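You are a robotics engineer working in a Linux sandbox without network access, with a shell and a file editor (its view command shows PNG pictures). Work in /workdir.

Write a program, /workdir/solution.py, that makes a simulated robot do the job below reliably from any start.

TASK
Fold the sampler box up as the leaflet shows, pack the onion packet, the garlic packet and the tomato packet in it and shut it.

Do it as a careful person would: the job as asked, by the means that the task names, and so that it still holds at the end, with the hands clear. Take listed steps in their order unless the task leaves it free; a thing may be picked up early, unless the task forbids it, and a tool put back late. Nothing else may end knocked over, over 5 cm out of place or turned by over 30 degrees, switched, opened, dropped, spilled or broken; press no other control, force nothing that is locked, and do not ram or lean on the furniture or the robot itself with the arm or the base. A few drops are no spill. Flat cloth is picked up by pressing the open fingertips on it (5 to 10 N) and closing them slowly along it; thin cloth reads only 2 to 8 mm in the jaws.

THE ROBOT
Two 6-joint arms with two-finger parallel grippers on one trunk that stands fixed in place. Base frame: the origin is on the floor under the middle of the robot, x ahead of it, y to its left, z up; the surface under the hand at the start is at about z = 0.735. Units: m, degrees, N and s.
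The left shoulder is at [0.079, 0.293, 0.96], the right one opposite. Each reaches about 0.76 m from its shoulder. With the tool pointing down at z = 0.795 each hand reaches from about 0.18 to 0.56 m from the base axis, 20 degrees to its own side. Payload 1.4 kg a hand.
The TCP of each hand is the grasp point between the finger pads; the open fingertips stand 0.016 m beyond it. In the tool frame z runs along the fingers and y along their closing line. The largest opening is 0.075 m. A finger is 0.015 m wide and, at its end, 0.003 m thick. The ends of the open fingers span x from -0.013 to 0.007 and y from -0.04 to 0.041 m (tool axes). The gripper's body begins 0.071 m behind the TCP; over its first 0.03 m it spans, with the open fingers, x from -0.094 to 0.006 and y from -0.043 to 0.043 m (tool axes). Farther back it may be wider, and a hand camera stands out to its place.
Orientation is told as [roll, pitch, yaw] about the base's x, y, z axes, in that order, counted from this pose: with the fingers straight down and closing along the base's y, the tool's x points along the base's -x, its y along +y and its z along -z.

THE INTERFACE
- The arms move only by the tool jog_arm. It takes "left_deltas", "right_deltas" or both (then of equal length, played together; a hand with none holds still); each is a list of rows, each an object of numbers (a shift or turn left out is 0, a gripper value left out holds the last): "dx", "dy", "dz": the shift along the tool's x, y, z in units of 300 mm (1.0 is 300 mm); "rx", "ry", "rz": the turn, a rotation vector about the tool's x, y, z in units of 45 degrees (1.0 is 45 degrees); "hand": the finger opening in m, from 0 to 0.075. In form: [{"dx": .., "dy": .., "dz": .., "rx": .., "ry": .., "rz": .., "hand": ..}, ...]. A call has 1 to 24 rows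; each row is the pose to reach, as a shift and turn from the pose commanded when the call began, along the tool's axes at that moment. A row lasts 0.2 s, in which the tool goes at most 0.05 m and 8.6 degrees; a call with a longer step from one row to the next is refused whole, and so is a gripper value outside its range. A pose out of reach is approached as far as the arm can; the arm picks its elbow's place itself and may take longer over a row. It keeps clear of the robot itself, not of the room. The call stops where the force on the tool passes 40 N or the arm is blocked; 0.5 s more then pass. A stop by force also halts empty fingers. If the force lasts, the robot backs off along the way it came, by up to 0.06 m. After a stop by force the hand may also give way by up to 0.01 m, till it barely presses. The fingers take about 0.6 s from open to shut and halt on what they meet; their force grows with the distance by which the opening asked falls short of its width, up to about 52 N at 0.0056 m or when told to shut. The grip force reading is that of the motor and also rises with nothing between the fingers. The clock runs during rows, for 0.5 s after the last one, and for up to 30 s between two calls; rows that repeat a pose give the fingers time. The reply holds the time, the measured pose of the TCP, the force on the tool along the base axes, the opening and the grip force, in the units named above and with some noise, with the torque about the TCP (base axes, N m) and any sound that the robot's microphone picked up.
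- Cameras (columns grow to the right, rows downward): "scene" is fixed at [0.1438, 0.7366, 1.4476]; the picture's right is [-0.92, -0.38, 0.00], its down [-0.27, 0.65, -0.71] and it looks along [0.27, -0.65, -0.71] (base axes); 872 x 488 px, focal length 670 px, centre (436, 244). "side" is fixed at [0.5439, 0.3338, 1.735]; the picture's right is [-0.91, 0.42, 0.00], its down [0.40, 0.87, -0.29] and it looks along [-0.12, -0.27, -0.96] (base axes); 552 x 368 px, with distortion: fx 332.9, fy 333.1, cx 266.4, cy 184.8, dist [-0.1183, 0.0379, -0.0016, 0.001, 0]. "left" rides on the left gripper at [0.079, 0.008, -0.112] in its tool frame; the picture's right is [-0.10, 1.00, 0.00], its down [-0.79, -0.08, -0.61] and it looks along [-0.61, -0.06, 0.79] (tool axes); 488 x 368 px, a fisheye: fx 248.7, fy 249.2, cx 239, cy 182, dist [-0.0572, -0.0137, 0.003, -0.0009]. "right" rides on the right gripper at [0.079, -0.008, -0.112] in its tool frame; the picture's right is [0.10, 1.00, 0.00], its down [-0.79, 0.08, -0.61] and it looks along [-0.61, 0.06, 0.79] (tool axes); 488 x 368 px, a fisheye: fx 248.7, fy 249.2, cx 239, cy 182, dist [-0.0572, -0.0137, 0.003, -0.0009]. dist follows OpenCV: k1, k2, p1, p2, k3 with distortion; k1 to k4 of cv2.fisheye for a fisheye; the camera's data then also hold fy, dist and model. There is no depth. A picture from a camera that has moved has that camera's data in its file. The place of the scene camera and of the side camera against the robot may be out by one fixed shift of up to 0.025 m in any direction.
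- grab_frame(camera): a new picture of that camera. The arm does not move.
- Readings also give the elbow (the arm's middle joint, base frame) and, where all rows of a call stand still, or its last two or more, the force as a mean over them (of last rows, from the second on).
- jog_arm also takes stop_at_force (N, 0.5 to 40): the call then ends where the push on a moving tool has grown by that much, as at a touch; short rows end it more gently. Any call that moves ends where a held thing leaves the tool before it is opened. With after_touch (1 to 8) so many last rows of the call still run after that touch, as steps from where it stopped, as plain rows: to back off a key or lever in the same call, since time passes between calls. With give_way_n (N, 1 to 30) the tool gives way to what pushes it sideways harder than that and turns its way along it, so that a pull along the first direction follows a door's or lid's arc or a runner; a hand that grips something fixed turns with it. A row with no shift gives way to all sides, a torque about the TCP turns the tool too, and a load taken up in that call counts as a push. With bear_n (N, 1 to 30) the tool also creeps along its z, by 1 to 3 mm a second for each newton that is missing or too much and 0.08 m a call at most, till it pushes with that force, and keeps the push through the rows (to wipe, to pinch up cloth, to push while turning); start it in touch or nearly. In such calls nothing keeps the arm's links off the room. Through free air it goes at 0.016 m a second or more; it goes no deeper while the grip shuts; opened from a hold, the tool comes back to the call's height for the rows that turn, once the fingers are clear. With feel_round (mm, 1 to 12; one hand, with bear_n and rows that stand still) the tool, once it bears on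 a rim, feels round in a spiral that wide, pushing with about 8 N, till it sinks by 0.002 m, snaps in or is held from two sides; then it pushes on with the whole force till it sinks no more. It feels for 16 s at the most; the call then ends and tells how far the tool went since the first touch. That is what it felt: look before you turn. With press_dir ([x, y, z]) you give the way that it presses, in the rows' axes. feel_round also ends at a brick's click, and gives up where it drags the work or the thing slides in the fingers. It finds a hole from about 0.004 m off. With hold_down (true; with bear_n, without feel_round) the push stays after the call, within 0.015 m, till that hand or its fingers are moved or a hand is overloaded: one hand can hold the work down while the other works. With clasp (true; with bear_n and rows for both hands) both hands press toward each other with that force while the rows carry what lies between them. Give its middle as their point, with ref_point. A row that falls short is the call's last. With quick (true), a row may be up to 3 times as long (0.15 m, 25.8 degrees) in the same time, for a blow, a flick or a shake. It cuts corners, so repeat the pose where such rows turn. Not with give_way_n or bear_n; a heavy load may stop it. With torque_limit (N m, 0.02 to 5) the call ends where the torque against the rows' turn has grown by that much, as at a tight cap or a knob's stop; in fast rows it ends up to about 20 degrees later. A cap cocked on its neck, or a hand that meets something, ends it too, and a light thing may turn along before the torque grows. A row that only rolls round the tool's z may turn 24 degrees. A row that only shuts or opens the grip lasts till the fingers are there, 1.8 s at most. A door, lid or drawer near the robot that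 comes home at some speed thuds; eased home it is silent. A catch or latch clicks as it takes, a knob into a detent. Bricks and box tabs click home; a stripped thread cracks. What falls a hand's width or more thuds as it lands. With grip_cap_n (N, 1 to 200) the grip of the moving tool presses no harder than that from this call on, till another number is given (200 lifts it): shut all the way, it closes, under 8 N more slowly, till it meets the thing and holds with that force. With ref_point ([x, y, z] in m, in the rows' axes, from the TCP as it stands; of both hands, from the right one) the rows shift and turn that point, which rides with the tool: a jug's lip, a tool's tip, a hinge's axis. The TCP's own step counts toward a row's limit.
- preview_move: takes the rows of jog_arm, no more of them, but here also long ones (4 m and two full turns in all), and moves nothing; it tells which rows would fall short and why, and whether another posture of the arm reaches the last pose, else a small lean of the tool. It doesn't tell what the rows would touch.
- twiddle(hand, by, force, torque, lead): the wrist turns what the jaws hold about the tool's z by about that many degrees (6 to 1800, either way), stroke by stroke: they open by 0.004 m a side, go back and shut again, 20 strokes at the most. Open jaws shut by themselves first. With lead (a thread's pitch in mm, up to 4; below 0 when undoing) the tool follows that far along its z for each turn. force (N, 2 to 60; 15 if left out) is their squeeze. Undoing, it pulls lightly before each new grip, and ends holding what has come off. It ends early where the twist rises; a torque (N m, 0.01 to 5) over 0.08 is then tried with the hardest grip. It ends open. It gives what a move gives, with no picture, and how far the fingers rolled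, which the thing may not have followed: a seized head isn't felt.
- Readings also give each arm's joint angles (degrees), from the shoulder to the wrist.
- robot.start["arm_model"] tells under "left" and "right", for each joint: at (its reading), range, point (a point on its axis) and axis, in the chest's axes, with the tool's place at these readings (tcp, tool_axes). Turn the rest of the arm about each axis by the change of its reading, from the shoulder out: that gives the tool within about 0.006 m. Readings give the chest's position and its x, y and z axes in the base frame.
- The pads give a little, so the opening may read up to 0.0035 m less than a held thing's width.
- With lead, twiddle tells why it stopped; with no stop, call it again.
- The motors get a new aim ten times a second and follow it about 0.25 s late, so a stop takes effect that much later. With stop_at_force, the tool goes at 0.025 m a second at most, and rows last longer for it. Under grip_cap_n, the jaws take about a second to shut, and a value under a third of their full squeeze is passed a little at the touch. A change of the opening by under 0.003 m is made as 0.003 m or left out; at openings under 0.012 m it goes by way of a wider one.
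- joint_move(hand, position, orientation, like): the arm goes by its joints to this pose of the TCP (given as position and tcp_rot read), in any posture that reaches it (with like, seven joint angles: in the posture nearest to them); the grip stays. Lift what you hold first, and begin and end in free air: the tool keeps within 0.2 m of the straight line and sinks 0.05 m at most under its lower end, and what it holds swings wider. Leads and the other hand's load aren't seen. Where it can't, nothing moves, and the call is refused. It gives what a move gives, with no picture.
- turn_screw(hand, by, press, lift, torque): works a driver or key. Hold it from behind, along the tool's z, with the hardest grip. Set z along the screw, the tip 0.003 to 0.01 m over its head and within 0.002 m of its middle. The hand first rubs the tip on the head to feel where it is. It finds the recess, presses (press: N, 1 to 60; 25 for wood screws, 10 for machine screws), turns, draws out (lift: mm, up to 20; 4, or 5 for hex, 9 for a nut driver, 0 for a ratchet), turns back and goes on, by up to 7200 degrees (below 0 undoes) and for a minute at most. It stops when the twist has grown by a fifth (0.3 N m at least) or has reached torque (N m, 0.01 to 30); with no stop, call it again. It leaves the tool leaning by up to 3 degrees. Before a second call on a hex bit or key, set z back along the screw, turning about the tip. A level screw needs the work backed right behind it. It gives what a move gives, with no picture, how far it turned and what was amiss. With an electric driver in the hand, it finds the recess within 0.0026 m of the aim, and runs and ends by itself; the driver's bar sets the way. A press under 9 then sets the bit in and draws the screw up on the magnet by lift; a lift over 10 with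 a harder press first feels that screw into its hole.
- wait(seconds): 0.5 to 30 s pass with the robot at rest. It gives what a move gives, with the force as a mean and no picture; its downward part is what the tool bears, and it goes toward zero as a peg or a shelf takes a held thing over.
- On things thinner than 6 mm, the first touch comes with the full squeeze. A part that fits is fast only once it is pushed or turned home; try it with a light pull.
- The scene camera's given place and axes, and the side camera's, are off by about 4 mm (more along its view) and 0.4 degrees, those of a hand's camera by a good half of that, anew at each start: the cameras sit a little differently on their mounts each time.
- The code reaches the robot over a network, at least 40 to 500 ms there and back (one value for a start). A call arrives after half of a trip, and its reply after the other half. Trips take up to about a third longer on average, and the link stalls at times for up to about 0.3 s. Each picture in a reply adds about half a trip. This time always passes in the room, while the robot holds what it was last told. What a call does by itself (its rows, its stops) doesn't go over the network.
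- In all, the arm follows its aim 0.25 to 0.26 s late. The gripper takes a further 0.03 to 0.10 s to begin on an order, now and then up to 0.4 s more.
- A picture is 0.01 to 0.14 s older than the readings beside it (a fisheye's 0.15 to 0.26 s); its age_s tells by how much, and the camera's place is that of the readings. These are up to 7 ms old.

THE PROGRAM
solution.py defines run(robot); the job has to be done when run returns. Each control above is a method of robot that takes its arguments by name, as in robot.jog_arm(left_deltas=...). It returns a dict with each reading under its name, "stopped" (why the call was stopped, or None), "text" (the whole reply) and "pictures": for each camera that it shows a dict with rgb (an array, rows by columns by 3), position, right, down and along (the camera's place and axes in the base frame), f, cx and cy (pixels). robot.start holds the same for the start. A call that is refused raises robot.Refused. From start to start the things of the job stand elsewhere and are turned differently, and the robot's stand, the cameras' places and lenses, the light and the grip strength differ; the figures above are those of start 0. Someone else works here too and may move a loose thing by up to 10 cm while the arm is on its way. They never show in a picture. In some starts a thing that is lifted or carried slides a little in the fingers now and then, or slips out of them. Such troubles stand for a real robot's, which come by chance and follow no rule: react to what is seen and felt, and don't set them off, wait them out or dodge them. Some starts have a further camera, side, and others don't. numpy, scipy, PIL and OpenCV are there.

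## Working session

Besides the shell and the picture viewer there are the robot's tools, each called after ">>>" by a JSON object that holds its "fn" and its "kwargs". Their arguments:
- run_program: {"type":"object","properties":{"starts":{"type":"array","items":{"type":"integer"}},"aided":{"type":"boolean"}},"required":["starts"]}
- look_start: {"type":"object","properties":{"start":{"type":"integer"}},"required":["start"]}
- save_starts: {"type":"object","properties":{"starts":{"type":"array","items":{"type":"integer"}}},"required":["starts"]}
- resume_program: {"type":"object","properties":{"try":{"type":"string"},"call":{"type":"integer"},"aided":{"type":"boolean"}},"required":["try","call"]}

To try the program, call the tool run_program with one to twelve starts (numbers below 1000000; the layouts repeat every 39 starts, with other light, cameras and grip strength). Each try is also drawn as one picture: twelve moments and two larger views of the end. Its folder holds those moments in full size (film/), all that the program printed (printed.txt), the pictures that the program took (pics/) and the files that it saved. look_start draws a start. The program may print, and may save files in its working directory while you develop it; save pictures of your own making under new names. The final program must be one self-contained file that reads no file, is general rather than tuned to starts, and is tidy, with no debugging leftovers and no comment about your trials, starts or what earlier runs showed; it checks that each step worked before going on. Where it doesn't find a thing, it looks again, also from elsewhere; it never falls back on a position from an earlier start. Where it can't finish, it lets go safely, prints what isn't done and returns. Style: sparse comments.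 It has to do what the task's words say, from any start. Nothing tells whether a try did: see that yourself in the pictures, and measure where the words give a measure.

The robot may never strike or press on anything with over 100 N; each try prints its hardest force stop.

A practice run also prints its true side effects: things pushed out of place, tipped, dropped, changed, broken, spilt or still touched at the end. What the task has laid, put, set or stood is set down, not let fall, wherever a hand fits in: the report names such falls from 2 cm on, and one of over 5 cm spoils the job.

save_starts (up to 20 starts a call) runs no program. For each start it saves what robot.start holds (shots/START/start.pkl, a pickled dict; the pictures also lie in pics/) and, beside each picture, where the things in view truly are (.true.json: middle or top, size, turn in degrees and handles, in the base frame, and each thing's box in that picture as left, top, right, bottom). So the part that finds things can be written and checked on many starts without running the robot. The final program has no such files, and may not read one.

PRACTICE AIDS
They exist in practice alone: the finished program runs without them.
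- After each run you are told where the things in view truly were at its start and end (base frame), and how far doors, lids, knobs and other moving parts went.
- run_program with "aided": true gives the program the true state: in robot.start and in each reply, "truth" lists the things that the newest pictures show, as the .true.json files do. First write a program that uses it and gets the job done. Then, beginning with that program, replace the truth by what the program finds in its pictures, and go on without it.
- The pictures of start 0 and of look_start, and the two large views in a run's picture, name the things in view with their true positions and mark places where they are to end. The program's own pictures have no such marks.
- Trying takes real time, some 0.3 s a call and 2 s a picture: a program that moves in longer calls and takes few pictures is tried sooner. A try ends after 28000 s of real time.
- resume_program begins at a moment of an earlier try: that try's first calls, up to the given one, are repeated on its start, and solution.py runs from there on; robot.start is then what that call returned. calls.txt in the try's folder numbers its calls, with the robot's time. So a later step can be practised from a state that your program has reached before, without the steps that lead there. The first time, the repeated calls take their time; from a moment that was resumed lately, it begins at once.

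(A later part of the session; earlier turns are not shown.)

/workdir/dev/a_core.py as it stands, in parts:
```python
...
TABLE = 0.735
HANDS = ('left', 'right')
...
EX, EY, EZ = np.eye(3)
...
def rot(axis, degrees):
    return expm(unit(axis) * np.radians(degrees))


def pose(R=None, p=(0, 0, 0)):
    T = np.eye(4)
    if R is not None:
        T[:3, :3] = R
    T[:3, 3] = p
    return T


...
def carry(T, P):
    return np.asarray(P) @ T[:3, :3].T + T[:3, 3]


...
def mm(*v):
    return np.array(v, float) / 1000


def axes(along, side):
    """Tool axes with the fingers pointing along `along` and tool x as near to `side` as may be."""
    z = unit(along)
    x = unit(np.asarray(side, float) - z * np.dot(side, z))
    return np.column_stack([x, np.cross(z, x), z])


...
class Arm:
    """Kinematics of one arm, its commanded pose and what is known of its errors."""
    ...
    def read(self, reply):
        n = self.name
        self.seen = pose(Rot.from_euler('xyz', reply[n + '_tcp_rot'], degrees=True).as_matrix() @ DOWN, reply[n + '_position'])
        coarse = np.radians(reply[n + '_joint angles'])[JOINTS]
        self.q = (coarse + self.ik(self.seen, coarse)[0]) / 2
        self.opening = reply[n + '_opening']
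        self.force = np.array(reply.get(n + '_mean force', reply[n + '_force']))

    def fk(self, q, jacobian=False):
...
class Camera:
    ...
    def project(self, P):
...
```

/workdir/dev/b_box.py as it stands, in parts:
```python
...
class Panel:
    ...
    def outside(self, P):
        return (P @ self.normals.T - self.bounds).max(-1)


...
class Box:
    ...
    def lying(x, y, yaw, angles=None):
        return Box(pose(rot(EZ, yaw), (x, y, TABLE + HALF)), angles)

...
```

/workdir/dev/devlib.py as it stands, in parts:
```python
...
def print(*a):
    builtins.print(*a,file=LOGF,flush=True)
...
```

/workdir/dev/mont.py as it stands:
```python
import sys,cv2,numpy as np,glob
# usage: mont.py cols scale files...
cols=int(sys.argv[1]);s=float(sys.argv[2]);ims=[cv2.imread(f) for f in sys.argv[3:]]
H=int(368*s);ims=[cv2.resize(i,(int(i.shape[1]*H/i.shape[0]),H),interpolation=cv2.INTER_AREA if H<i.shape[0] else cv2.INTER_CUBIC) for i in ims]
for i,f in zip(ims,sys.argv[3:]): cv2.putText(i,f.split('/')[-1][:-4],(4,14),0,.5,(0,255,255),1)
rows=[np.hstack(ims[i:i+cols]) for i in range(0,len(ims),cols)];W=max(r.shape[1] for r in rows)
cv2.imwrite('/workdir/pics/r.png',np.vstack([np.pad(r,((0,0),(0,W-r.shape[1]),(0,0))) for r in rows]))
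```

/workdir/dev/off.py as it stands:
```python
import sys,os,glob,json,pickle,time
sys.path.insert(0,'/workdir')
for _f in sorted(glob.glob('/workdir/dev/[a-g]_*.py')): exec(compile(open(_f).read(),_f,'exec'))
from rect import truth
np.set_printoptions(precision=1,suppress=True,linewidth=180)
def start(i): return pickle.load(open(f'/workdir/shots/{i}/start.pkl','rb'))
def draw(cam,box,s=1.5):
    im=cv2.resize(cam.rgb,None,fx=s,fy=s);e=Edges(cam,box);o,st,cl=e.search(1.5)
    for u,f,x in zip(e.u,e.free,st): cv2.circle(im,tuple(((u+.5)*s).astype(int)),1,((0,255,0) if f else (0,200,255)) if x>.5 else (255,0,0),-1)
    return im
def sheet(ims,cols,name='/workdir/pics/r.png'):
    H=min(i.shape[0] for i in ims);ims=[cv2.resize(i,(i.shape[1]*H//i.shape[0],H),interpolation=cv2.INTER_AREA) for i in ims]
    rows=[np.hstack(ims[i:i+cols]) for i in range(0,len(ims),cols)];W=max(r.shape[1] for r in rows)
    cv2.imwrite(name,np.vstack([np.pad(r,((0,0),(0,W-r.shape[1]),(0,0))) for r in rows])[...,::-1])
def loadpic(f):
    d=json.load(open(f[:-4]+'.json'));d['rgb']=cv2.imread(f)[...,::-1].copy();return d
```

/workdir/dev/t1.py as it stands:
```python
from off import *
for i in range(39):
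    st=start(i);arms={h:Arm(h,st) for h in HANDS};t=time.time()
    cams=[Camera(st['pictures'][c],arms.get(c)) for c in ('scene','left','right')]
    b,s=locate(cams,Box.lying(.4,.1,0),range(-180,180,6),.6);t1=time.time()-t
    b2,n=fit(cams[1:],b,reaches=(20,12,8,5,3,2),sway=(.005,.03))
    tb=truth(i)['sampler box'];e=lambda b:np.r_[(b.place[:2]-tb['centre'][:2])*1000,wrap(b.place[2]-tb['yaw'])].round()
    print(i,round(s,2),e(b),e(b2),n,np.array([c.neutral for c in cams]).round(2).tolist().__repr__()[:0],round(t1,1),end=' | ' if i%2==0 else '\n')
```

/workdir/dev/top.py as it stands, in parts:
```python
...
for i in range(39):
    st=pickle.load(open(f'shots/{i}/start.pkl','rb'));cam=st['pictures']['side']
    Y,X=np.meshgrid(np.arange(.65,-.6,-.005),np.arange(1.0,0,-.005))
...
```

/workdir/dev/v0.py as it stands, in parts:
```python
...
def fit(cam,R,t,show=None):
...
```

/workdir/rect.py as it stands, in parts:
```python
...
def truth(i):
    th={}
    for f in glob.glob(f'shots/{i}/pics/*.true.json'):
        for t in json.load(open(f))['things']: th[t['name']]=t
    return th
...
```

```bash
cd /workdir; sed -i "s#f'shots/{i}#f'/workdir/shots/{i}#g" rect.py; cd dev; time python3 t1.py; ls ../runs/011_start4 ../runs/011_start4/pics; cat ../shots/4/pics/000_scene.true.json | head -c 3500
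```

```text
0 2.04 [17. -1. -3.] [-4.  0.  1.] [169, 143]  0.7 | 1 1.98 [10.  8. -1.] [  6. -14.  -5.] [248, 20]  0.7
2 2.58 [  0. -18.  -2.] [ 6. -1. -1.] [223, 263]  0.7 | 3 2.26 [6. 2. 0.] [-4. -1.  1.] [190, 200]  0.7
4 2.54 [2. 0. 1.] [2. 3. 0.] [224, 213]  0.7 | 5 2.53 [14. 17. -3.] [ 5.  0. -1.] [239, 271]  0.7
6 2.6 [4. 8. 2.] [-0.  1. -0.] [240, 167]  0.7 | 7 2.39 [-7. 15. -8.] [ 6.  4. -2.] [219, 176]  0.6
8 2.85 [ 2. -6. -1.] [ 0. -9.  0.] [206, 269]  0.6 | 9 2.41 [12. 16.  1.] [ 2. -0. -0.] [238, 236]  0.7
10 2.35 [4. 4. 4.] [-3.  5.  2.] [239, 78]  0.7 | 11 1.91 [ 3. -3. -1.] [ 1. -0.  1.] [264, 142]  0.7
12 2.53 [ 5. -2.  0.] [ 1. -3.  0.] [194, 190]  0.6 | 13 2.64 [ 2. -1. -3.] [ 9.  1. -0.] [254, 116]  0.7
14 2.14 [4. 5. 3.] [2. 1. 0.] [259, 182]  0.7 | 15 2.6 [ 13. -19.   0.] [  3. -10.  -1.] [208, 195]  0.7
16 2.7 [-12. -17.   0.] [ 1. -0. -0.] [214, 215]  0.7 | 17 2.4 [ 4. -3. -4.] [ 1. -7. -0.] [225, 219]  0.7
18 2.27 [ 10. -19.   0.] [ 5.  3. -0.] [205, 192]  0.7 | 19 1.93 [  3. -18.   1.] [-3.  2.  1.] [213, 77]  0.7
20 2.63 [4. 3. 0.] [ 3.  5. -2.] [253, 259]  0.7 | 21 2.6 [ 6.  5. -1.] [ 5.  1. -1.] [236, 199]  0.7
22 2.22 [-6. -9.  1.] [0. 8. 1.] [215, 241]  0.6 | 23 1.9 [-4.  9.  3.] [-1. -5.  0.] [170, 93]  0.7
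24 2.63 [-2.  0.  1.] [ 1.  7. -1.] [198, 158]  0.6 | 25 1.99 [13.  6. -3.] [ 2.  3. -1.] [244, 69]  0.7
26 2.54 [ 10. -12.  -1.] [11.  1. -2.] [234, 167]  0.6 | 27 2.7 [ -5. -15.   1.] [-4.  1.  1.] [226, 164]  0.6
28 2.81 [-6.  5.  3.] [-5.  4.  1.] [164, 234]  0.6 | 29 2.03 [-1. -6. -2.] [-4. -6.  0.] [179, 144]  0.6
30 2.55 [-11.  -8.   1.] [-5. -2.  0.] [214, 193]  0.6 | 31 1.97 [ -9. -14.  -3.] [-2. -2. -0.] [223, 84]  0.6
32 2.24 [  6. -15.  -1.] [-4. -3.  1.] [239, 158]  0.6 | 33 2.35 [ 9. -9. -2.] [-1.  1.  1.] [194, 198]  0.6
34 2.42 [ -6. -12.   2.] [-2. -2.  1.] [177, 190]  0.6 | 35 2.4 [10.  9. -2.] [ 0. -0.  1.] [216, 214]  0.7
36 1.92 [  3. -10.   2.] [-5. -4.  1.] [212, 209]  0.7 | 37 2.34 [  5. -10.   2.] [ 8.  3. -0.] [253, 113]  0.7
38 2.67 [ -4. -11.   2.] [ 5. -2. -1.] [244, 213]  0.7 | ../runs/011_start4:
calls.txt
film
film.png
log.pkl
log.txt
pics
printed.txt
solution.py

../runs/011_start4/pics:
000_left.json
000_left.png
000_right.json
000_right.png
000_scene.json
000_scene.png
000_side.json
000_side.png
005_left.json
005_left.png
006_right.json
006_right.png
007_scene.json
007_scene.png
016_left.json
016_left.png
056_left.json
056_left.png
057_scene.json
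057_scene.png
061_right.json
061_right.png
{"time_s": 0.0, "things": [{"name": "sampler box", "centre": [0.376, 0.166, 0.736], "size": [0.193, 0.138, 0.003], "yaw": -103.0, "tilt": 0, "foot_top_z": [0.735, 0.738], "box": [359, 268, 543, 405]}, {"name": "onion packet", "centre": [0.359, -0.12, 0.751], "size": [0.052, 0.088, 0.02], "yaw": -35.0, "tilt": 0, "foot_top_z": [0.741, 0.761], "box": [522, 196, 585, 228]}, {"name": "sampler box inside", "top": [0.378, 0.166, 0.738], "size": [0.166, 0.101], "yaw": -103.0}, {"name": "garlic packet", "centre": [0.433, -0.167, 0.751], "size": [0.052, 0.088, 0.02], "yaw": -32.0, "tilt": 0, "foot_top_z": [0.741, 0.761], "box": [494, 170, 552, 199]}, {"name": "tomato packet", "centre": [0.508, -0.213, 0.751], "size": [0.052, 0.088, 0.02], "yaw": -29.0, "tilt": 0, "foot_top_z": [0.741, 0.761], "box": [467, 151, 507, 173]}, {"name": "sampler box right front ear", "centre": [0.257, 0.07, 0.736], "handles": [[0.236, 0.08, 0.736]], "moves": "turns", "axis": [0.22, 0.98, 0.0], "pivot": [0.285, 0.063, 0.736], "now": -0.0, "shut_open": [90.0, 0.0], "box": [543, 298, 596, 338]}, {"name": "sampler box right side", "centre": [0.349, 0.049, 0.736], "moves": "turns", "axis": [-0.98, 0.22, 0.0], "pivot": [0.355, 0.072, 0.736], "now": 0.0, "shut_open": [90.0, 0.0], "box": [465, 255, 563, 315]}, {"name": "sampler box front wall", "centre": [0.286, 0.187, 0.736], "moves": "turns", "axis": [0.22, 0.98, 0.0], "pivot": [0.309, 0.182, 0.736], "now": -0.0, "shut_open": [90.0, 0.0], "box": [441, 316, 576, 431]}, {"name": "packet tray", "centre": [0.433, -0.167, 0.74], "size": [0.13, 0.29, 0.01], "yaw": -122.0, "tilt": 0, "foot_top_z": [0.735, 0.745], "box": [447, 148, 609, 252]}, {"name": "sampler box wall top", "centre": [0.259, 0.193, 0.736], "moves": "turns",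 "axis": [0.22, 0.98, 0.0], "pivot": [0.263, 0.192, 0.736], "now": -0.0, "shut_open": [90.0, 0.0], "box": [476, 335, 577, 432]}, {"name": "sampler box inner wall", "centre": [0.234, 0.199, 0.736], "handles": [[0.219, 0.202, 0.736]], "moves": "turns", "axis": [0.22, 0.98, 0.0], "pivot": [0.256, 0.194, 0.736], "now": -0.0, "shut_open": [90.0, 0.0], "box": [480, 338, 608, 456]}, {"name": "sampler box right back ear", "centre": [0.439, 0.029, 0.736], "handles": [[0.46, 0.029, 0.736]], "moves": "turns", "axis": [-0.22, -0.98, 0.0], "pivot": [0.413, 0.034, 0.736], "now": 0.0, "shut_open": [90.0, 0.0], "box": [439, 242, 485, 269]}, {"name": "sampler box back wall", "centre": [0.467, 0.146, 0.736], "moves": "turns", "axis": [-0.22, -0.98, 0.0], "pivot": [0.443, 0.151, 0.736], "now": -0.0, "shut_open": [90.0, 0.0], "box": [335, 254, 463, 342]}, {"name": "sampler box left front ear", "centre": [0.31, 0.304, 0.736], "handles": [[0.286, 0.3, 0.736]], "moves": "turns", "axis": [0.22, 0.98, 0.0], "pivot": [0.339, 0.299, 0.736], "now": -0.0, "shut_open": [90.0, 0.0], "box": [411, 405, 478, 457]}, {"name": "sampler box left side", "centre": [0.403, 0.284, 0.736], "moves": "turns", "axis": [0.98, -0.22, 0.0], "pivot": [0.397, 0.26, 0.736], "now": 0.0, "shut_open": [90.0, 0.0], "box": [331, 343, 439, 430]}, {"name": "sampler box left back ear", "centre": [0.493, 0.263, 0.736], "handles": [[0.51, 0.249, 0.736]], "moves": "turns", "axis": [-0.22, -0.98, 0.0], "pivot": [0.467, 0.27, 0.736], "now": 0.0, "shut_open": [90.0, 0.0], "box": [311, 323, 359, 363]}]}
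real	0m28.943s
user	0m28.562s
sys	0m0.405s
```

View /workdir/start0/pics/000_scene.png

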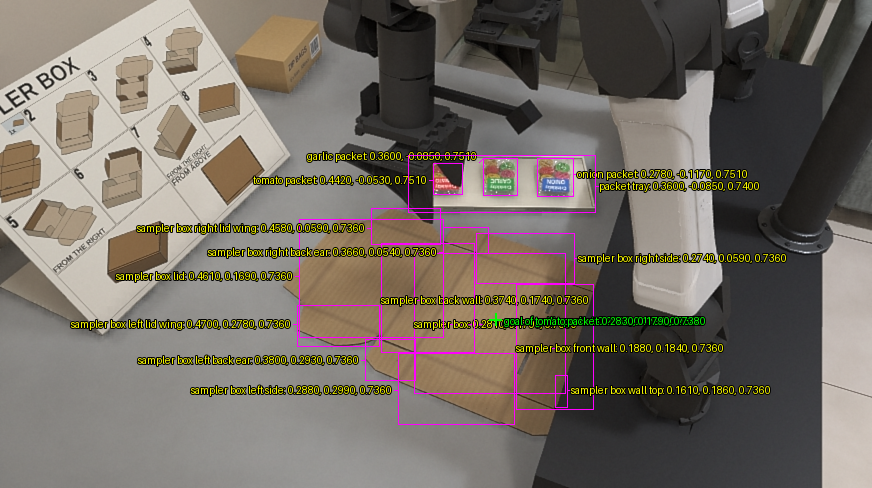

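```bash
cd /workdir/dev; cat top.py | head -40; cat > lay.py <<'E'
from off import *
ims=[]
names=set()
for i in range(39):
    th=truth(i);st=start(i);arms={h:Arm(h,st) for h in HANDS}
    cam=Camera(st['pictures']['scene']);S=230
    X,Y=np.meshgrid(np.arange(1.0,-.0,-1/S),np.arange(.65,-.6,-1/S),indexing='ij')
    u=cam.project(np.stack([X,Y,X*0+TABLE],-1)).astype(np.float32)
    im=cv2.remap(cam.rgb,u[...,0],u[...,1],cv2.INTER_AREA)
    px=lambda P:np.int32(np.stack([(.65-P[...,1])*S,(1.0-P[...,0])*S],-1))
    b=th['sampler box'];B=Box.lying(*b['centre'][:2],b['yaw'])
    for n in NAMES: cv2.polylines(im,[px(carry(B.frames[n],PANELS[n].V))],True,(255,255,0),1)
    t=th.get('packet tray')
    if t:
        V=carry(pose(rot(EZ,t['yaw']),t['centre']),np.array([[1,1,0],[1,-1,0],[-1,-1,0],[-1,1,0]])*np.array(t['size'])/2);cv2.polylines(im,[px(V)],True,(255,0,0),1)
    for y in (.3,-.3): cv2.circle(im,tuple(px(np.array([.06,y]))),int(.55*S),(0,255,0),1)
    cv2.putText(im,str(i),(3,14),0,.5,(255,255,255),1);ims.append(im);names|=set(th)
sheet(ims,7);print([n for n in names if 'sampler' not in n])
E
python3 lay.py
```

```text
import sys;sys.path.insert(0,'/workdir')
from rect import *
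ims=[]
for i in range(39):
    st=pickle.load(open(f'shots/{i}/start.pkl','rb'));cam=st['pictures']['side']
    Y,X=np.meshgrid(np.arange(.65,-.6,-.005),np.arange(1.0,0,-.005))
    uv=proj(cam,np.stack([X,Y,X*0+.735],-1)).astype(np.float32)
    im=cv2.remap(cam['rgb'],uv[...,0],uv[...,1],cv2.INTER_LINEAR);im=(255*(im/255.)**.7).astype(np.uint8)
    for y in (.3,-.3): cv2.circle(im,(int((.65-y)/.005),int(.94/.005)),3,(255,0,0),-1)
    cv2.circle(im,(int(.95/.005),int(.94/.005)),int(.56/.005),(255,255,0),1)
    cv2.circle(im,(int(.35/.005),int(.94/.005)),int(.56/.005),(0,255,255),1)
    cv2.putText(im,str(i),(2,14),0,.5,(255,0,0),2);ims.append(im)
ims+=[ims[0]*0]*3
cv2.imwrite('pics/r.png',np.vstack([np.hstack(ims[i:i+7]) for i in range(0,42,7)])[...,::-1])
['tomato packet', 'onion packet', 'garlic packet', 'packet tray']
```

View /workdir/pics/r.png

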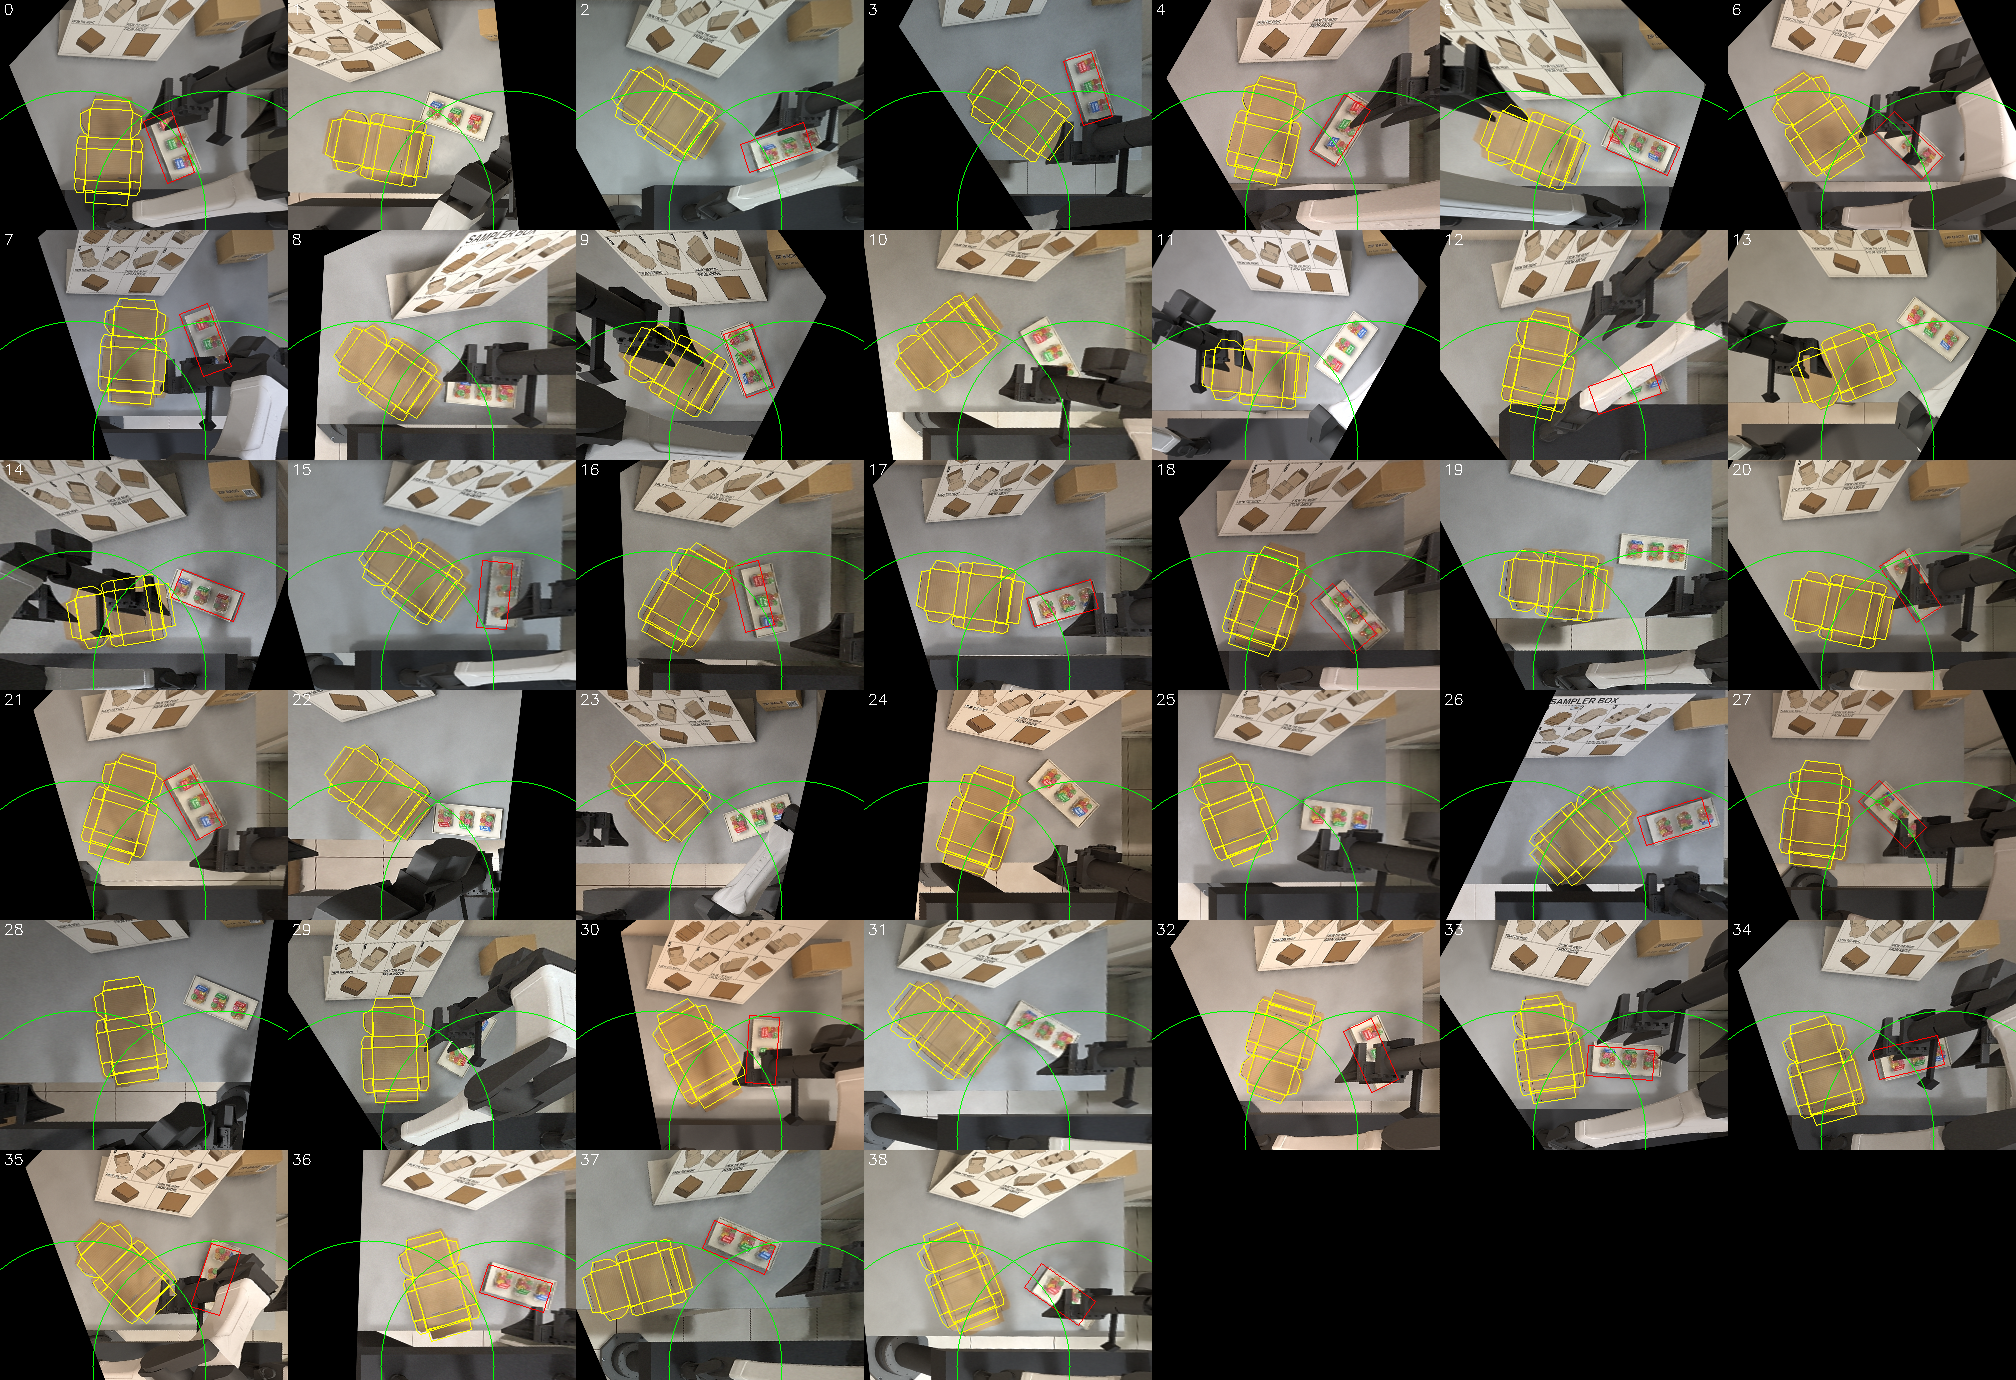

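```bash
cd /workdir/dev; cat > t2.py <<'E'
from off import *
np.set_printoptions(precision=4)
for i in (4,):
    st=start(i)
    for h in HANDS:
        a=Arm(h,st);print(np.degrees(a.at),np.degrees(a.limits).T);print(np.c_[a.points,a.axes]);print(a.home)
for i in range(0,39,5):
    st=start(i);print(Arm('left',st).points[0],Arm('right',st).points[0],st['left_position'],st['right_position'])
E
python3 t2.py; cat ../runs/011_start4/printed.txt | tail -5; python3 mont.py 2 1.3 ../runs/011_start4/pics/057_scene.png ../runs/011_start4/pics/007_scene.png ../runs/011_start4/pics/056_left.png ../runs/011_start4/pics/061_right.png
```

```text
[31.74 16.46 84.79 78.53 89.26 31.03] [[-148.  -88.    2.  -88.    2. -118.]
 [ 173.  118.  175.   88.  178.  118.]]
[[ 0.0602  0.3     0.9189  0.      0.     -1.    ]
 [ 0.0772  0.2895  0.9598  0.5261  0.8504  0.    ]
 [ 0.1408  0.2501  1.213   0.5261  0.8504  0.    ]
 [ 0.3551  0.1175  1.2241  0.5261  0.8504  0.    ]
 [ 0.389   0.0966  1.1502  0.8504 -0.5261  0.0039]
 [ 0.3552  0.1169  1.1148  0.0034  0.013   0.9999]]
[[-0.9999  0.0124 -0.0034  0.3108]
 [ 0.0125  0.9998 -0.013   0.1158]
 [ 0.0033 -0.0131 -0.9999  0.9839]
 [ 0.      0.      0.      1.    ]]
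[32.03 16.91 88.03 74.78 89.46 31.39] [[-148.  -88.    2.  -88.    2. -118.]
 [ 173.  118.  175.   88.  178.  118.]]
[[ 0.0602 -0.3     0.9189  0.      0.      1.    ]
 [ 0.0771 -0.2894  0.9598 -0.5304  0.8477  0.    ]
 [ 0.1422 -0.2486  1.2124 -0.5304  0.8477  0.    ]
 [ 0.356  -0.1149  1.2072 -0.5304  0.8477  0.    ]
 [ 0.3898 -0.0938  1.1334 -0.8477 -0.5304 -0.0049]
 [ 0.3563 -0.1143  1.0979 -0.0009  0.0106 -0.9999]]
[[-0.9999 -0.0113 -0.0009  0.3122]
 [-0.0113  0.9999  0.0106 -0.1134]
 [ 0.0007  0.0106 -0.9999  0.9669]
 [ 0.      0.      0.      1.    ]]
[0.0601 0.3    0.9192] [ 0.0601 -0.3     0.9192] [0.3474, 0.1877, 0.9459] [0.3178, -0.1003, 0.946]
[0.0599 0.3001 0.9191] [ 0.0599 -0.2999  0.9191] [0.2547, 0.0921, 1.0181] [0.2997, -0.1444, 1.0167]
[0.06   0.2999 0.9193] [ 0.06   -0.3001  0.9193] [0.3313, 0.2168, 0.9463] [0.3497, -0.4901, 0.9481]
[0.0601 0.2999 0.9189] [ 0.0601 -0.3001  0.9189] [0.264, 0.0711, 0.9812] [0.3413, -0.2006, 0.9463]
[0.0599 0.2999 0.9191] [ 0.0599 -0.3001  0.9191] [0.3002, 0.1457, 0.9846] [0.3109, -0.116, 0.9988]
[0.06   0.2999 0.9192] [ 0.06   -0.3001  0.9192] [0.3214, 0.2305, 0.9975] [0.3562, -0.4759, 0.946]
[0.06   0.3    0.9191] [ 0.06   -0.3     0.9191] [0.3179, 0.0945, 0.9469] [0.3556, -0.2737, 0.9454]
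[0.0601 0.2999 0.9191] [ 0.0601 -0.3001  0.9191] [0.2709, 0.041, 0.9478] [0.2755, -0.2815, 0.9788]
```

View /workdir/pics/r.png

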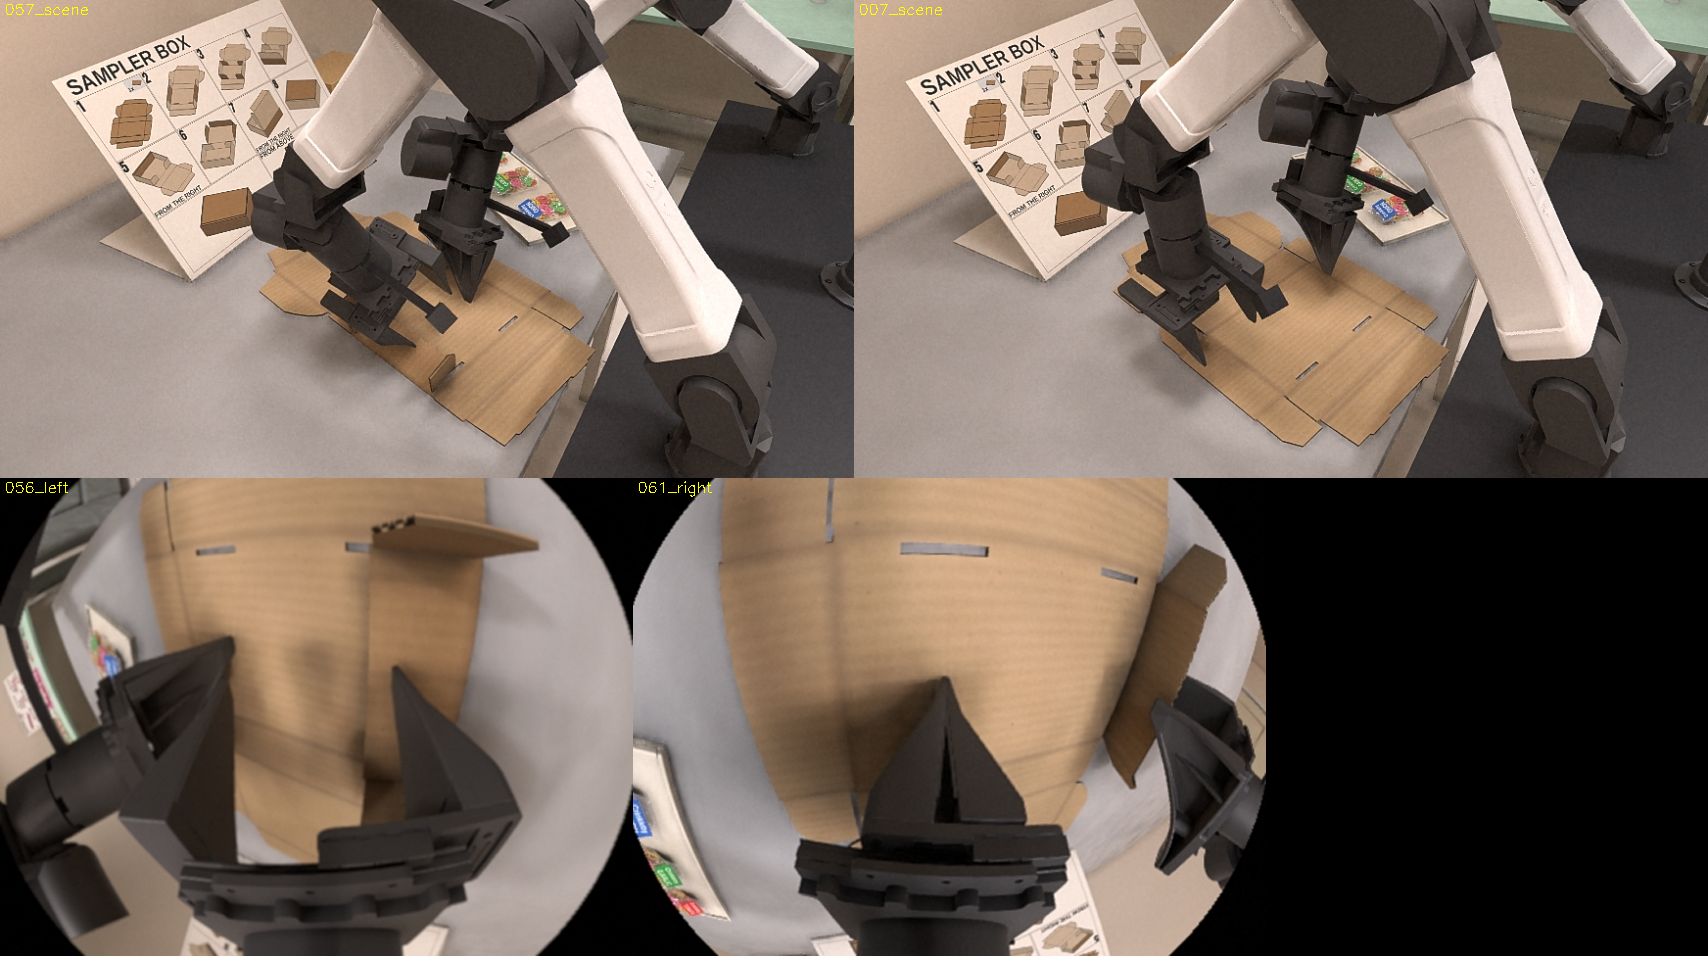

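```bash
cd /workdir/dev; cat > c_reach.py <<'E'


# ---------------------------------------------------------------- reach and clearance

WRIST = mm(-43.7, 0, -166.5)
BODY = np.array([(-18, 21, -88, 27), (-18, -21, -88, 27), (-70, 21, -88, 27), (-70, -21, -88, 27), (-44, 0, -118, 36),
                 (-44, 0, -160, 38), (8, 0, -128, 16), (34, 0, -126, 15), (58, 0, -124, 15), (85, 0, -122, 23)]) / 1000
ARM_RADII = np.array([45, 45, 50, 42, 42, 42, 45, 42, 34]) / 1000


def skin(jaw):
    """Points on the two fingers, in tool axes."""
    z = np.r_[16:-14:-2.0, -14:-67:-4.0]
    back, thick = np.interp(z, [-60, -42, 16], [-94, -55, -6]), np.interp(z, [-65, -15, 16], [25, 8, 3])
    return np.vstack([np.c_[7 + (back - 7) * u, s * (500 * jaw + thick * v), z]
                      for s in (-1, 1) for u, v in ((0, 0), (0, 1), (0.5, 1), (1, 1), (1, 0))]) / 1000


def balls(jaw):
    """The hand as spheres: centres in tool axes, and radii."""
    finger = np.array([(0, 2, 8, 9), (-8, 3, -9, 16), (-19, 7, -33, 24), (-16, 12, -58, 24), (-58, 12, -56, 27)]) / 1000
    return np.vstack([BODY, finger + [0, jaw / 2, 0, 0], finger * [1, -1, 1, 1] - [0, jaw / 2, 0, 0]])


def posture(arm, T):
    """Closed-form joint angles for tool poses T[..., 4, 4], the degrees to spare, and sphere centres along the arm."""
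    side = 1 if arm.name == 'right' else -1
    X, Z, W = T[..., :3, 0], T[..., :3, 2], T[..., :3, 3] + T[..., :3, :3] @ WRIST
    foot = np.array([*arm.points[0, :2], arm.points[1, 2]])
    azimuth = np.arctan2(W[..., 1] - foot[1], W[..., 0] - foot[0])
    u = np.stack([np.cos(azimuth), np.sin(azimuth), 0 * azimuth], -1)

    def towards(angle):
        return u * np.sin(angle)[..., None] + EZ * np.cos(angle)[..., None]
    pitch = np.arctan2((Z * u).sum(-1), Z[..., 2]) % (2 * np.pi)
    swing = np.arccos(np.clip(side * (Z * np.cross(EZ, u)).sum(-1), -1, 1))
    n = towards(pitch - np.pi / 2)
    roll = side * np.arctan2(-(np.cross(n, X) * Z).sum(-1), -(n * X).sum(-1))
    S, K = foot + 0.02 * u, W - 0.0739 * towards(pitch)
    r, h = ((K - S) * u).sum(-1), (K - S)[..., 2]
    a, b = 0.264, 0.2522
    cos = (r * r + h * h - a * a - b * b) / (2 * a * b)
    bend = np.arccos(np.clip(cos, -1, 1))
    lift = np.arctan2(r, h) - np.arctan2(b * np.sin(bend), a + b * np.cos(bend))
    elbow = bend + np.radians(13.76)
    q = np.stack([side * azimuth, lift, elbow, pitch - lift - elbow, swing, roll], -1)
    spare = np.degrees(np.minimum(q - arm.limits[:, 0], arm.limits[:, 1] - q).min(-1))
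    spare = np.minimum(spare, np.degrees(bend) - 22 - 100 * np.maximum(cos - 1, 0))
    spare = np.minimum(spare, 68 - np.abs(np.degrees(swing) - 90))
    E = S + a * towards(lift)
    chain = [S + (E - S) * k / 3 for k in (1, 2, 3)] + [E + (K - E) * k / 4 for k in (1, 2, 3, 4)] + [W, W + 0.05 * n]
    return q, spare, np.stack(chain, -2)


def limb(arm, T, jaw):
    """Degrees to spare, and spheres (x, y, z, radius) that cover the arm and its hand, for poses T[..., 4, 4]."""
    _, spare, chain = posture(arm, T)
    hand = balls(jaw)
    centres = np.concatenate([chain, hand[:, :3] @ np.swapaxes(T[..., :3, :3], -1, -2) + T[..., None, :3, 3]], -2)
    radii = np.broadcast_to(np.r_[ARM_RADII, hand[:, 3]], centres.shape[:-1])
    return spare, np.concatenate([centres, radii[..., None]], -1)


def apart(A, B):
    """Least distance between two sets of spheres."""
    a, b = A[..., :3], B[..., :3]
    square = (a * a).sum(-1)[..., :, None] + (b * b).sum(-1)[..., None, :] - 2 * a @ np.swapaxes(b, -1, -2)
    return (np.sqrt(np.maximum(square, 0)) - A[..., :, None, 3] - B[..., None, :, 3]).min((-1, -2))


def off_card(box, P, radii=0, skip=()):
    """Least distance of points P[..., n, 3] from the box's panels."""
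    best = np.full(P.shape[:-2], 1.0)
    for name in NAMES:
        if name not in skip:
            F = box.frames[name]
            local = (P - F[:3, 3]) @ F[:3, :3]
            d = np.hypot(np.maximum(PANELS[name].outside(local), 0), local[..., 2]) - HALF - radii
            best = np.minimum(best, d.min(-1))
    return best


def hand_off_card(box, T, jaw, skip=(), touch=()):
    """Clearance of a hand from the card. The fingers may meet the panels in `touch`, nothing counts against `skip`."""
    def placed(P):
        return P @ np.swapaxes(T[..., :3, :3], -1, -2) + T[..., None, :3, 3]
    return np.minimum(off_card(box, placed(skin(jaw)), 0.001, (*skip, *touch)), off_card(box, placed(BODY[:, :3]), BODY[:, 3], skip))
E
cat > t2.py <<'E'
from off import *
np.set_printoptions(precision=2)
st=start(4);rng=np.random.default_rng(0)
for h in HANDS:
    a=Arm(h,st)
    for k in range(4):
        q=a.q+rng.uniform(-.6,.6,6);T=a.fk(q);q2,sp,ch=posture(a,T);print(np.degrees(q2-q),sp)
T=np.array([T]*1000);t=time.time();s,B=limb(a,T,0);print(time.time()-t);t=time.time();apart(B[:100,None],B[None,:100]);print(time.time()-t)
b=Box.lying(.3,.1,0);t=time.time();hand_off_card(b,T[:100],0);print(time.time()-t)
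import pickle
st,LOG=pickle.load(open('/workdir/runs/011_start4/log.pkl','rb'))
cam=Camera(loadpic('/workdir/runs/011_start4/pics/057_scene.png'));im=cv2.resize(cam.rgb,None,fx=1.6,fy=1.6)
b=truth(4)['sampler box'];B=Box.lying(*b['centre'][:2],b['yaw']);c0=Camera(loadpic('/workdir/runs/011_start4/pics/007_scene.png'));fit([c0],B,slide=1e-4,sway=(.02,.007),reaches=(15,8,5,3,2));cam.T=c0.T
e=max(LOG,key=lambda e:-(e['arms']['left']['goal'][1,3]))
for h,j in (('left',.075),('right',0)):
    T=e['arms'][h]['tool'];_,S=limb(Arm(h,start(4)),T,j)
    for s in S: cv2.circle(im,tuple((cam.project(s[:3])*1.6).astype(int)),int(1.6*cam.lens['f']*s[3]/np.linalg.norm(s[:3]-cam.T[:3,3])),(0,255,0),1)
    for p in carry(T,skin(j)): cv2.circle(im,tuple((cam.project(p)*1.6).astype(int)),1,(255,0,0),-1)
sheet([im],1)
E
python3 t2.py
```

```text
[ 0.07 -0.03  0.07 -0.05  0.07  0.01] 17.513019494362084
[ 0.01 -0.04 -0.    0.04 -0.    0.01] -20.520406182161103
[ 0.06 -0.04  0.05  0.    0.03  0.04] 31.7341290762667
[ 0.04 -0.06  0.12 -0.06  0.03  0.02] 16.68987253671402
[ 0.07 -0.03  0.    0.04 -0.06  0.03] -19.885403893670475
[ 0.03 -0.06  0.07 -0.01  0.01  0.02] -2.00457964592757
[ 0.03 -0.05  0.04  0.01 -0.02  0.02] 22.98094595339128
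[ 0.04 -0.03 -0.01  0.03 -0.01  0.03] -13.647891387183805
0.0016162395477294922
0.18793916702270508
0.03287482261657715
```

View /workdir/pics/r.png

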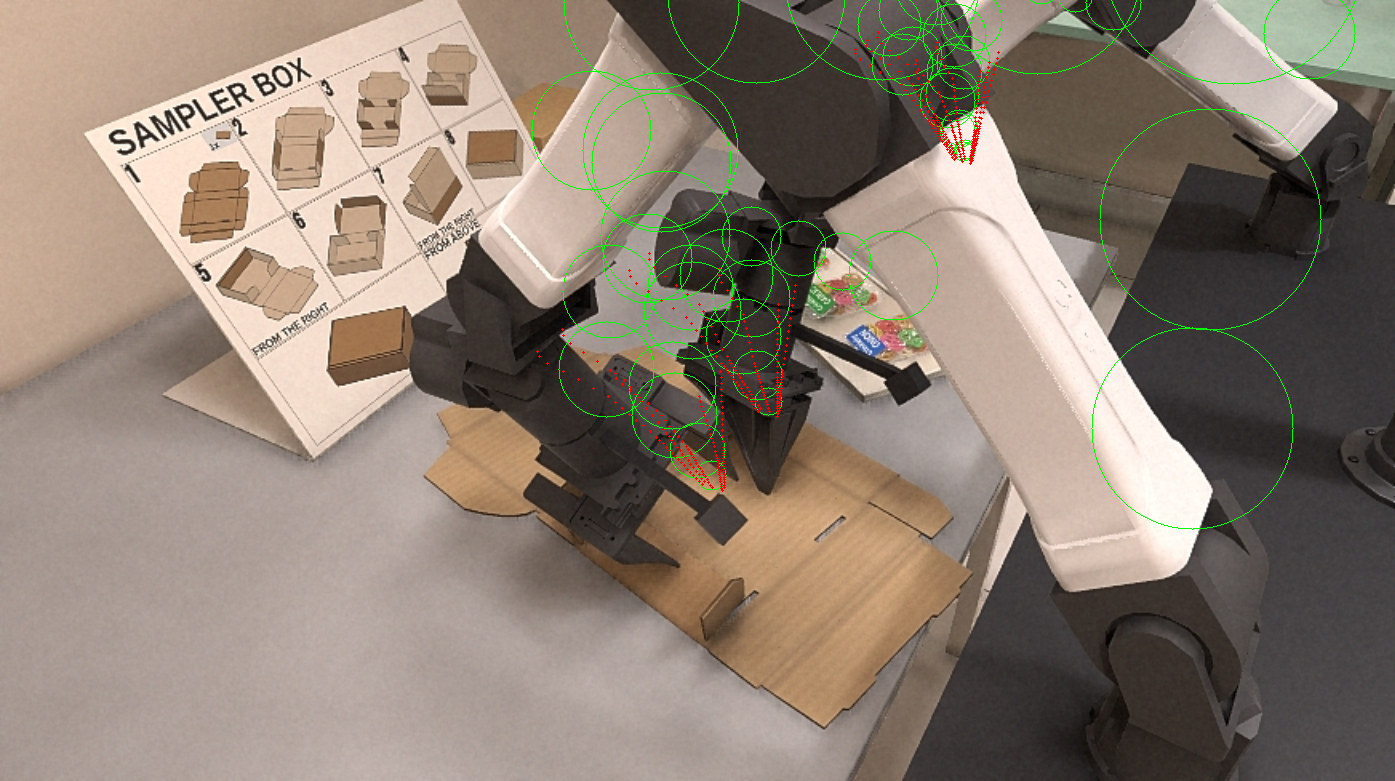

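```bash
cd /workdir/dev; sed -n '56,59p' ../runs/011_start4/calls.txt | cut -c1-150; cat ../runs/011_start4/pics/057_scene.json | cut -c1-600; python3 - <<'E'
import re
s=open('t2.py').read()
s=s.replace("e=max(LOG,key=lambda e:-(e['arms']['left']['goal'][1,3]))","import re;tt=float(re.findall(r'[\d.]+',open('/workdir/runs/011_start4/calls.txt').read().split('\\n')[56].split('grab')[0])[-1] if 0 else 0);calls=[l for l in open('/workdir/runs/011_start4/calls.txt') if l.strip()];k=[i for i,l in enumerate(calls) if 'grab' in l][-2];e=LOG[sum(('jog' in l or 'joint' in l or 'wait' in l) for l in calls[:k])-1]")
open('t2.py','w').write(s)
E
python3 t2.py >/dev/null
```

```text
{"position": [0.1112, 0.6592, 1.307], "right": [-0.8601, -0.51, 0.0], "down": [-0.3115, 0.5253, -0.7919], "along": [0.4039, -0.6811, -0.6107], "f": 616.2, "cx": 436.0, "cy": 244.0, "age_s": 0.088}<stdin>:3: SyntaxWarning: invalid escape sequence '\d'
```

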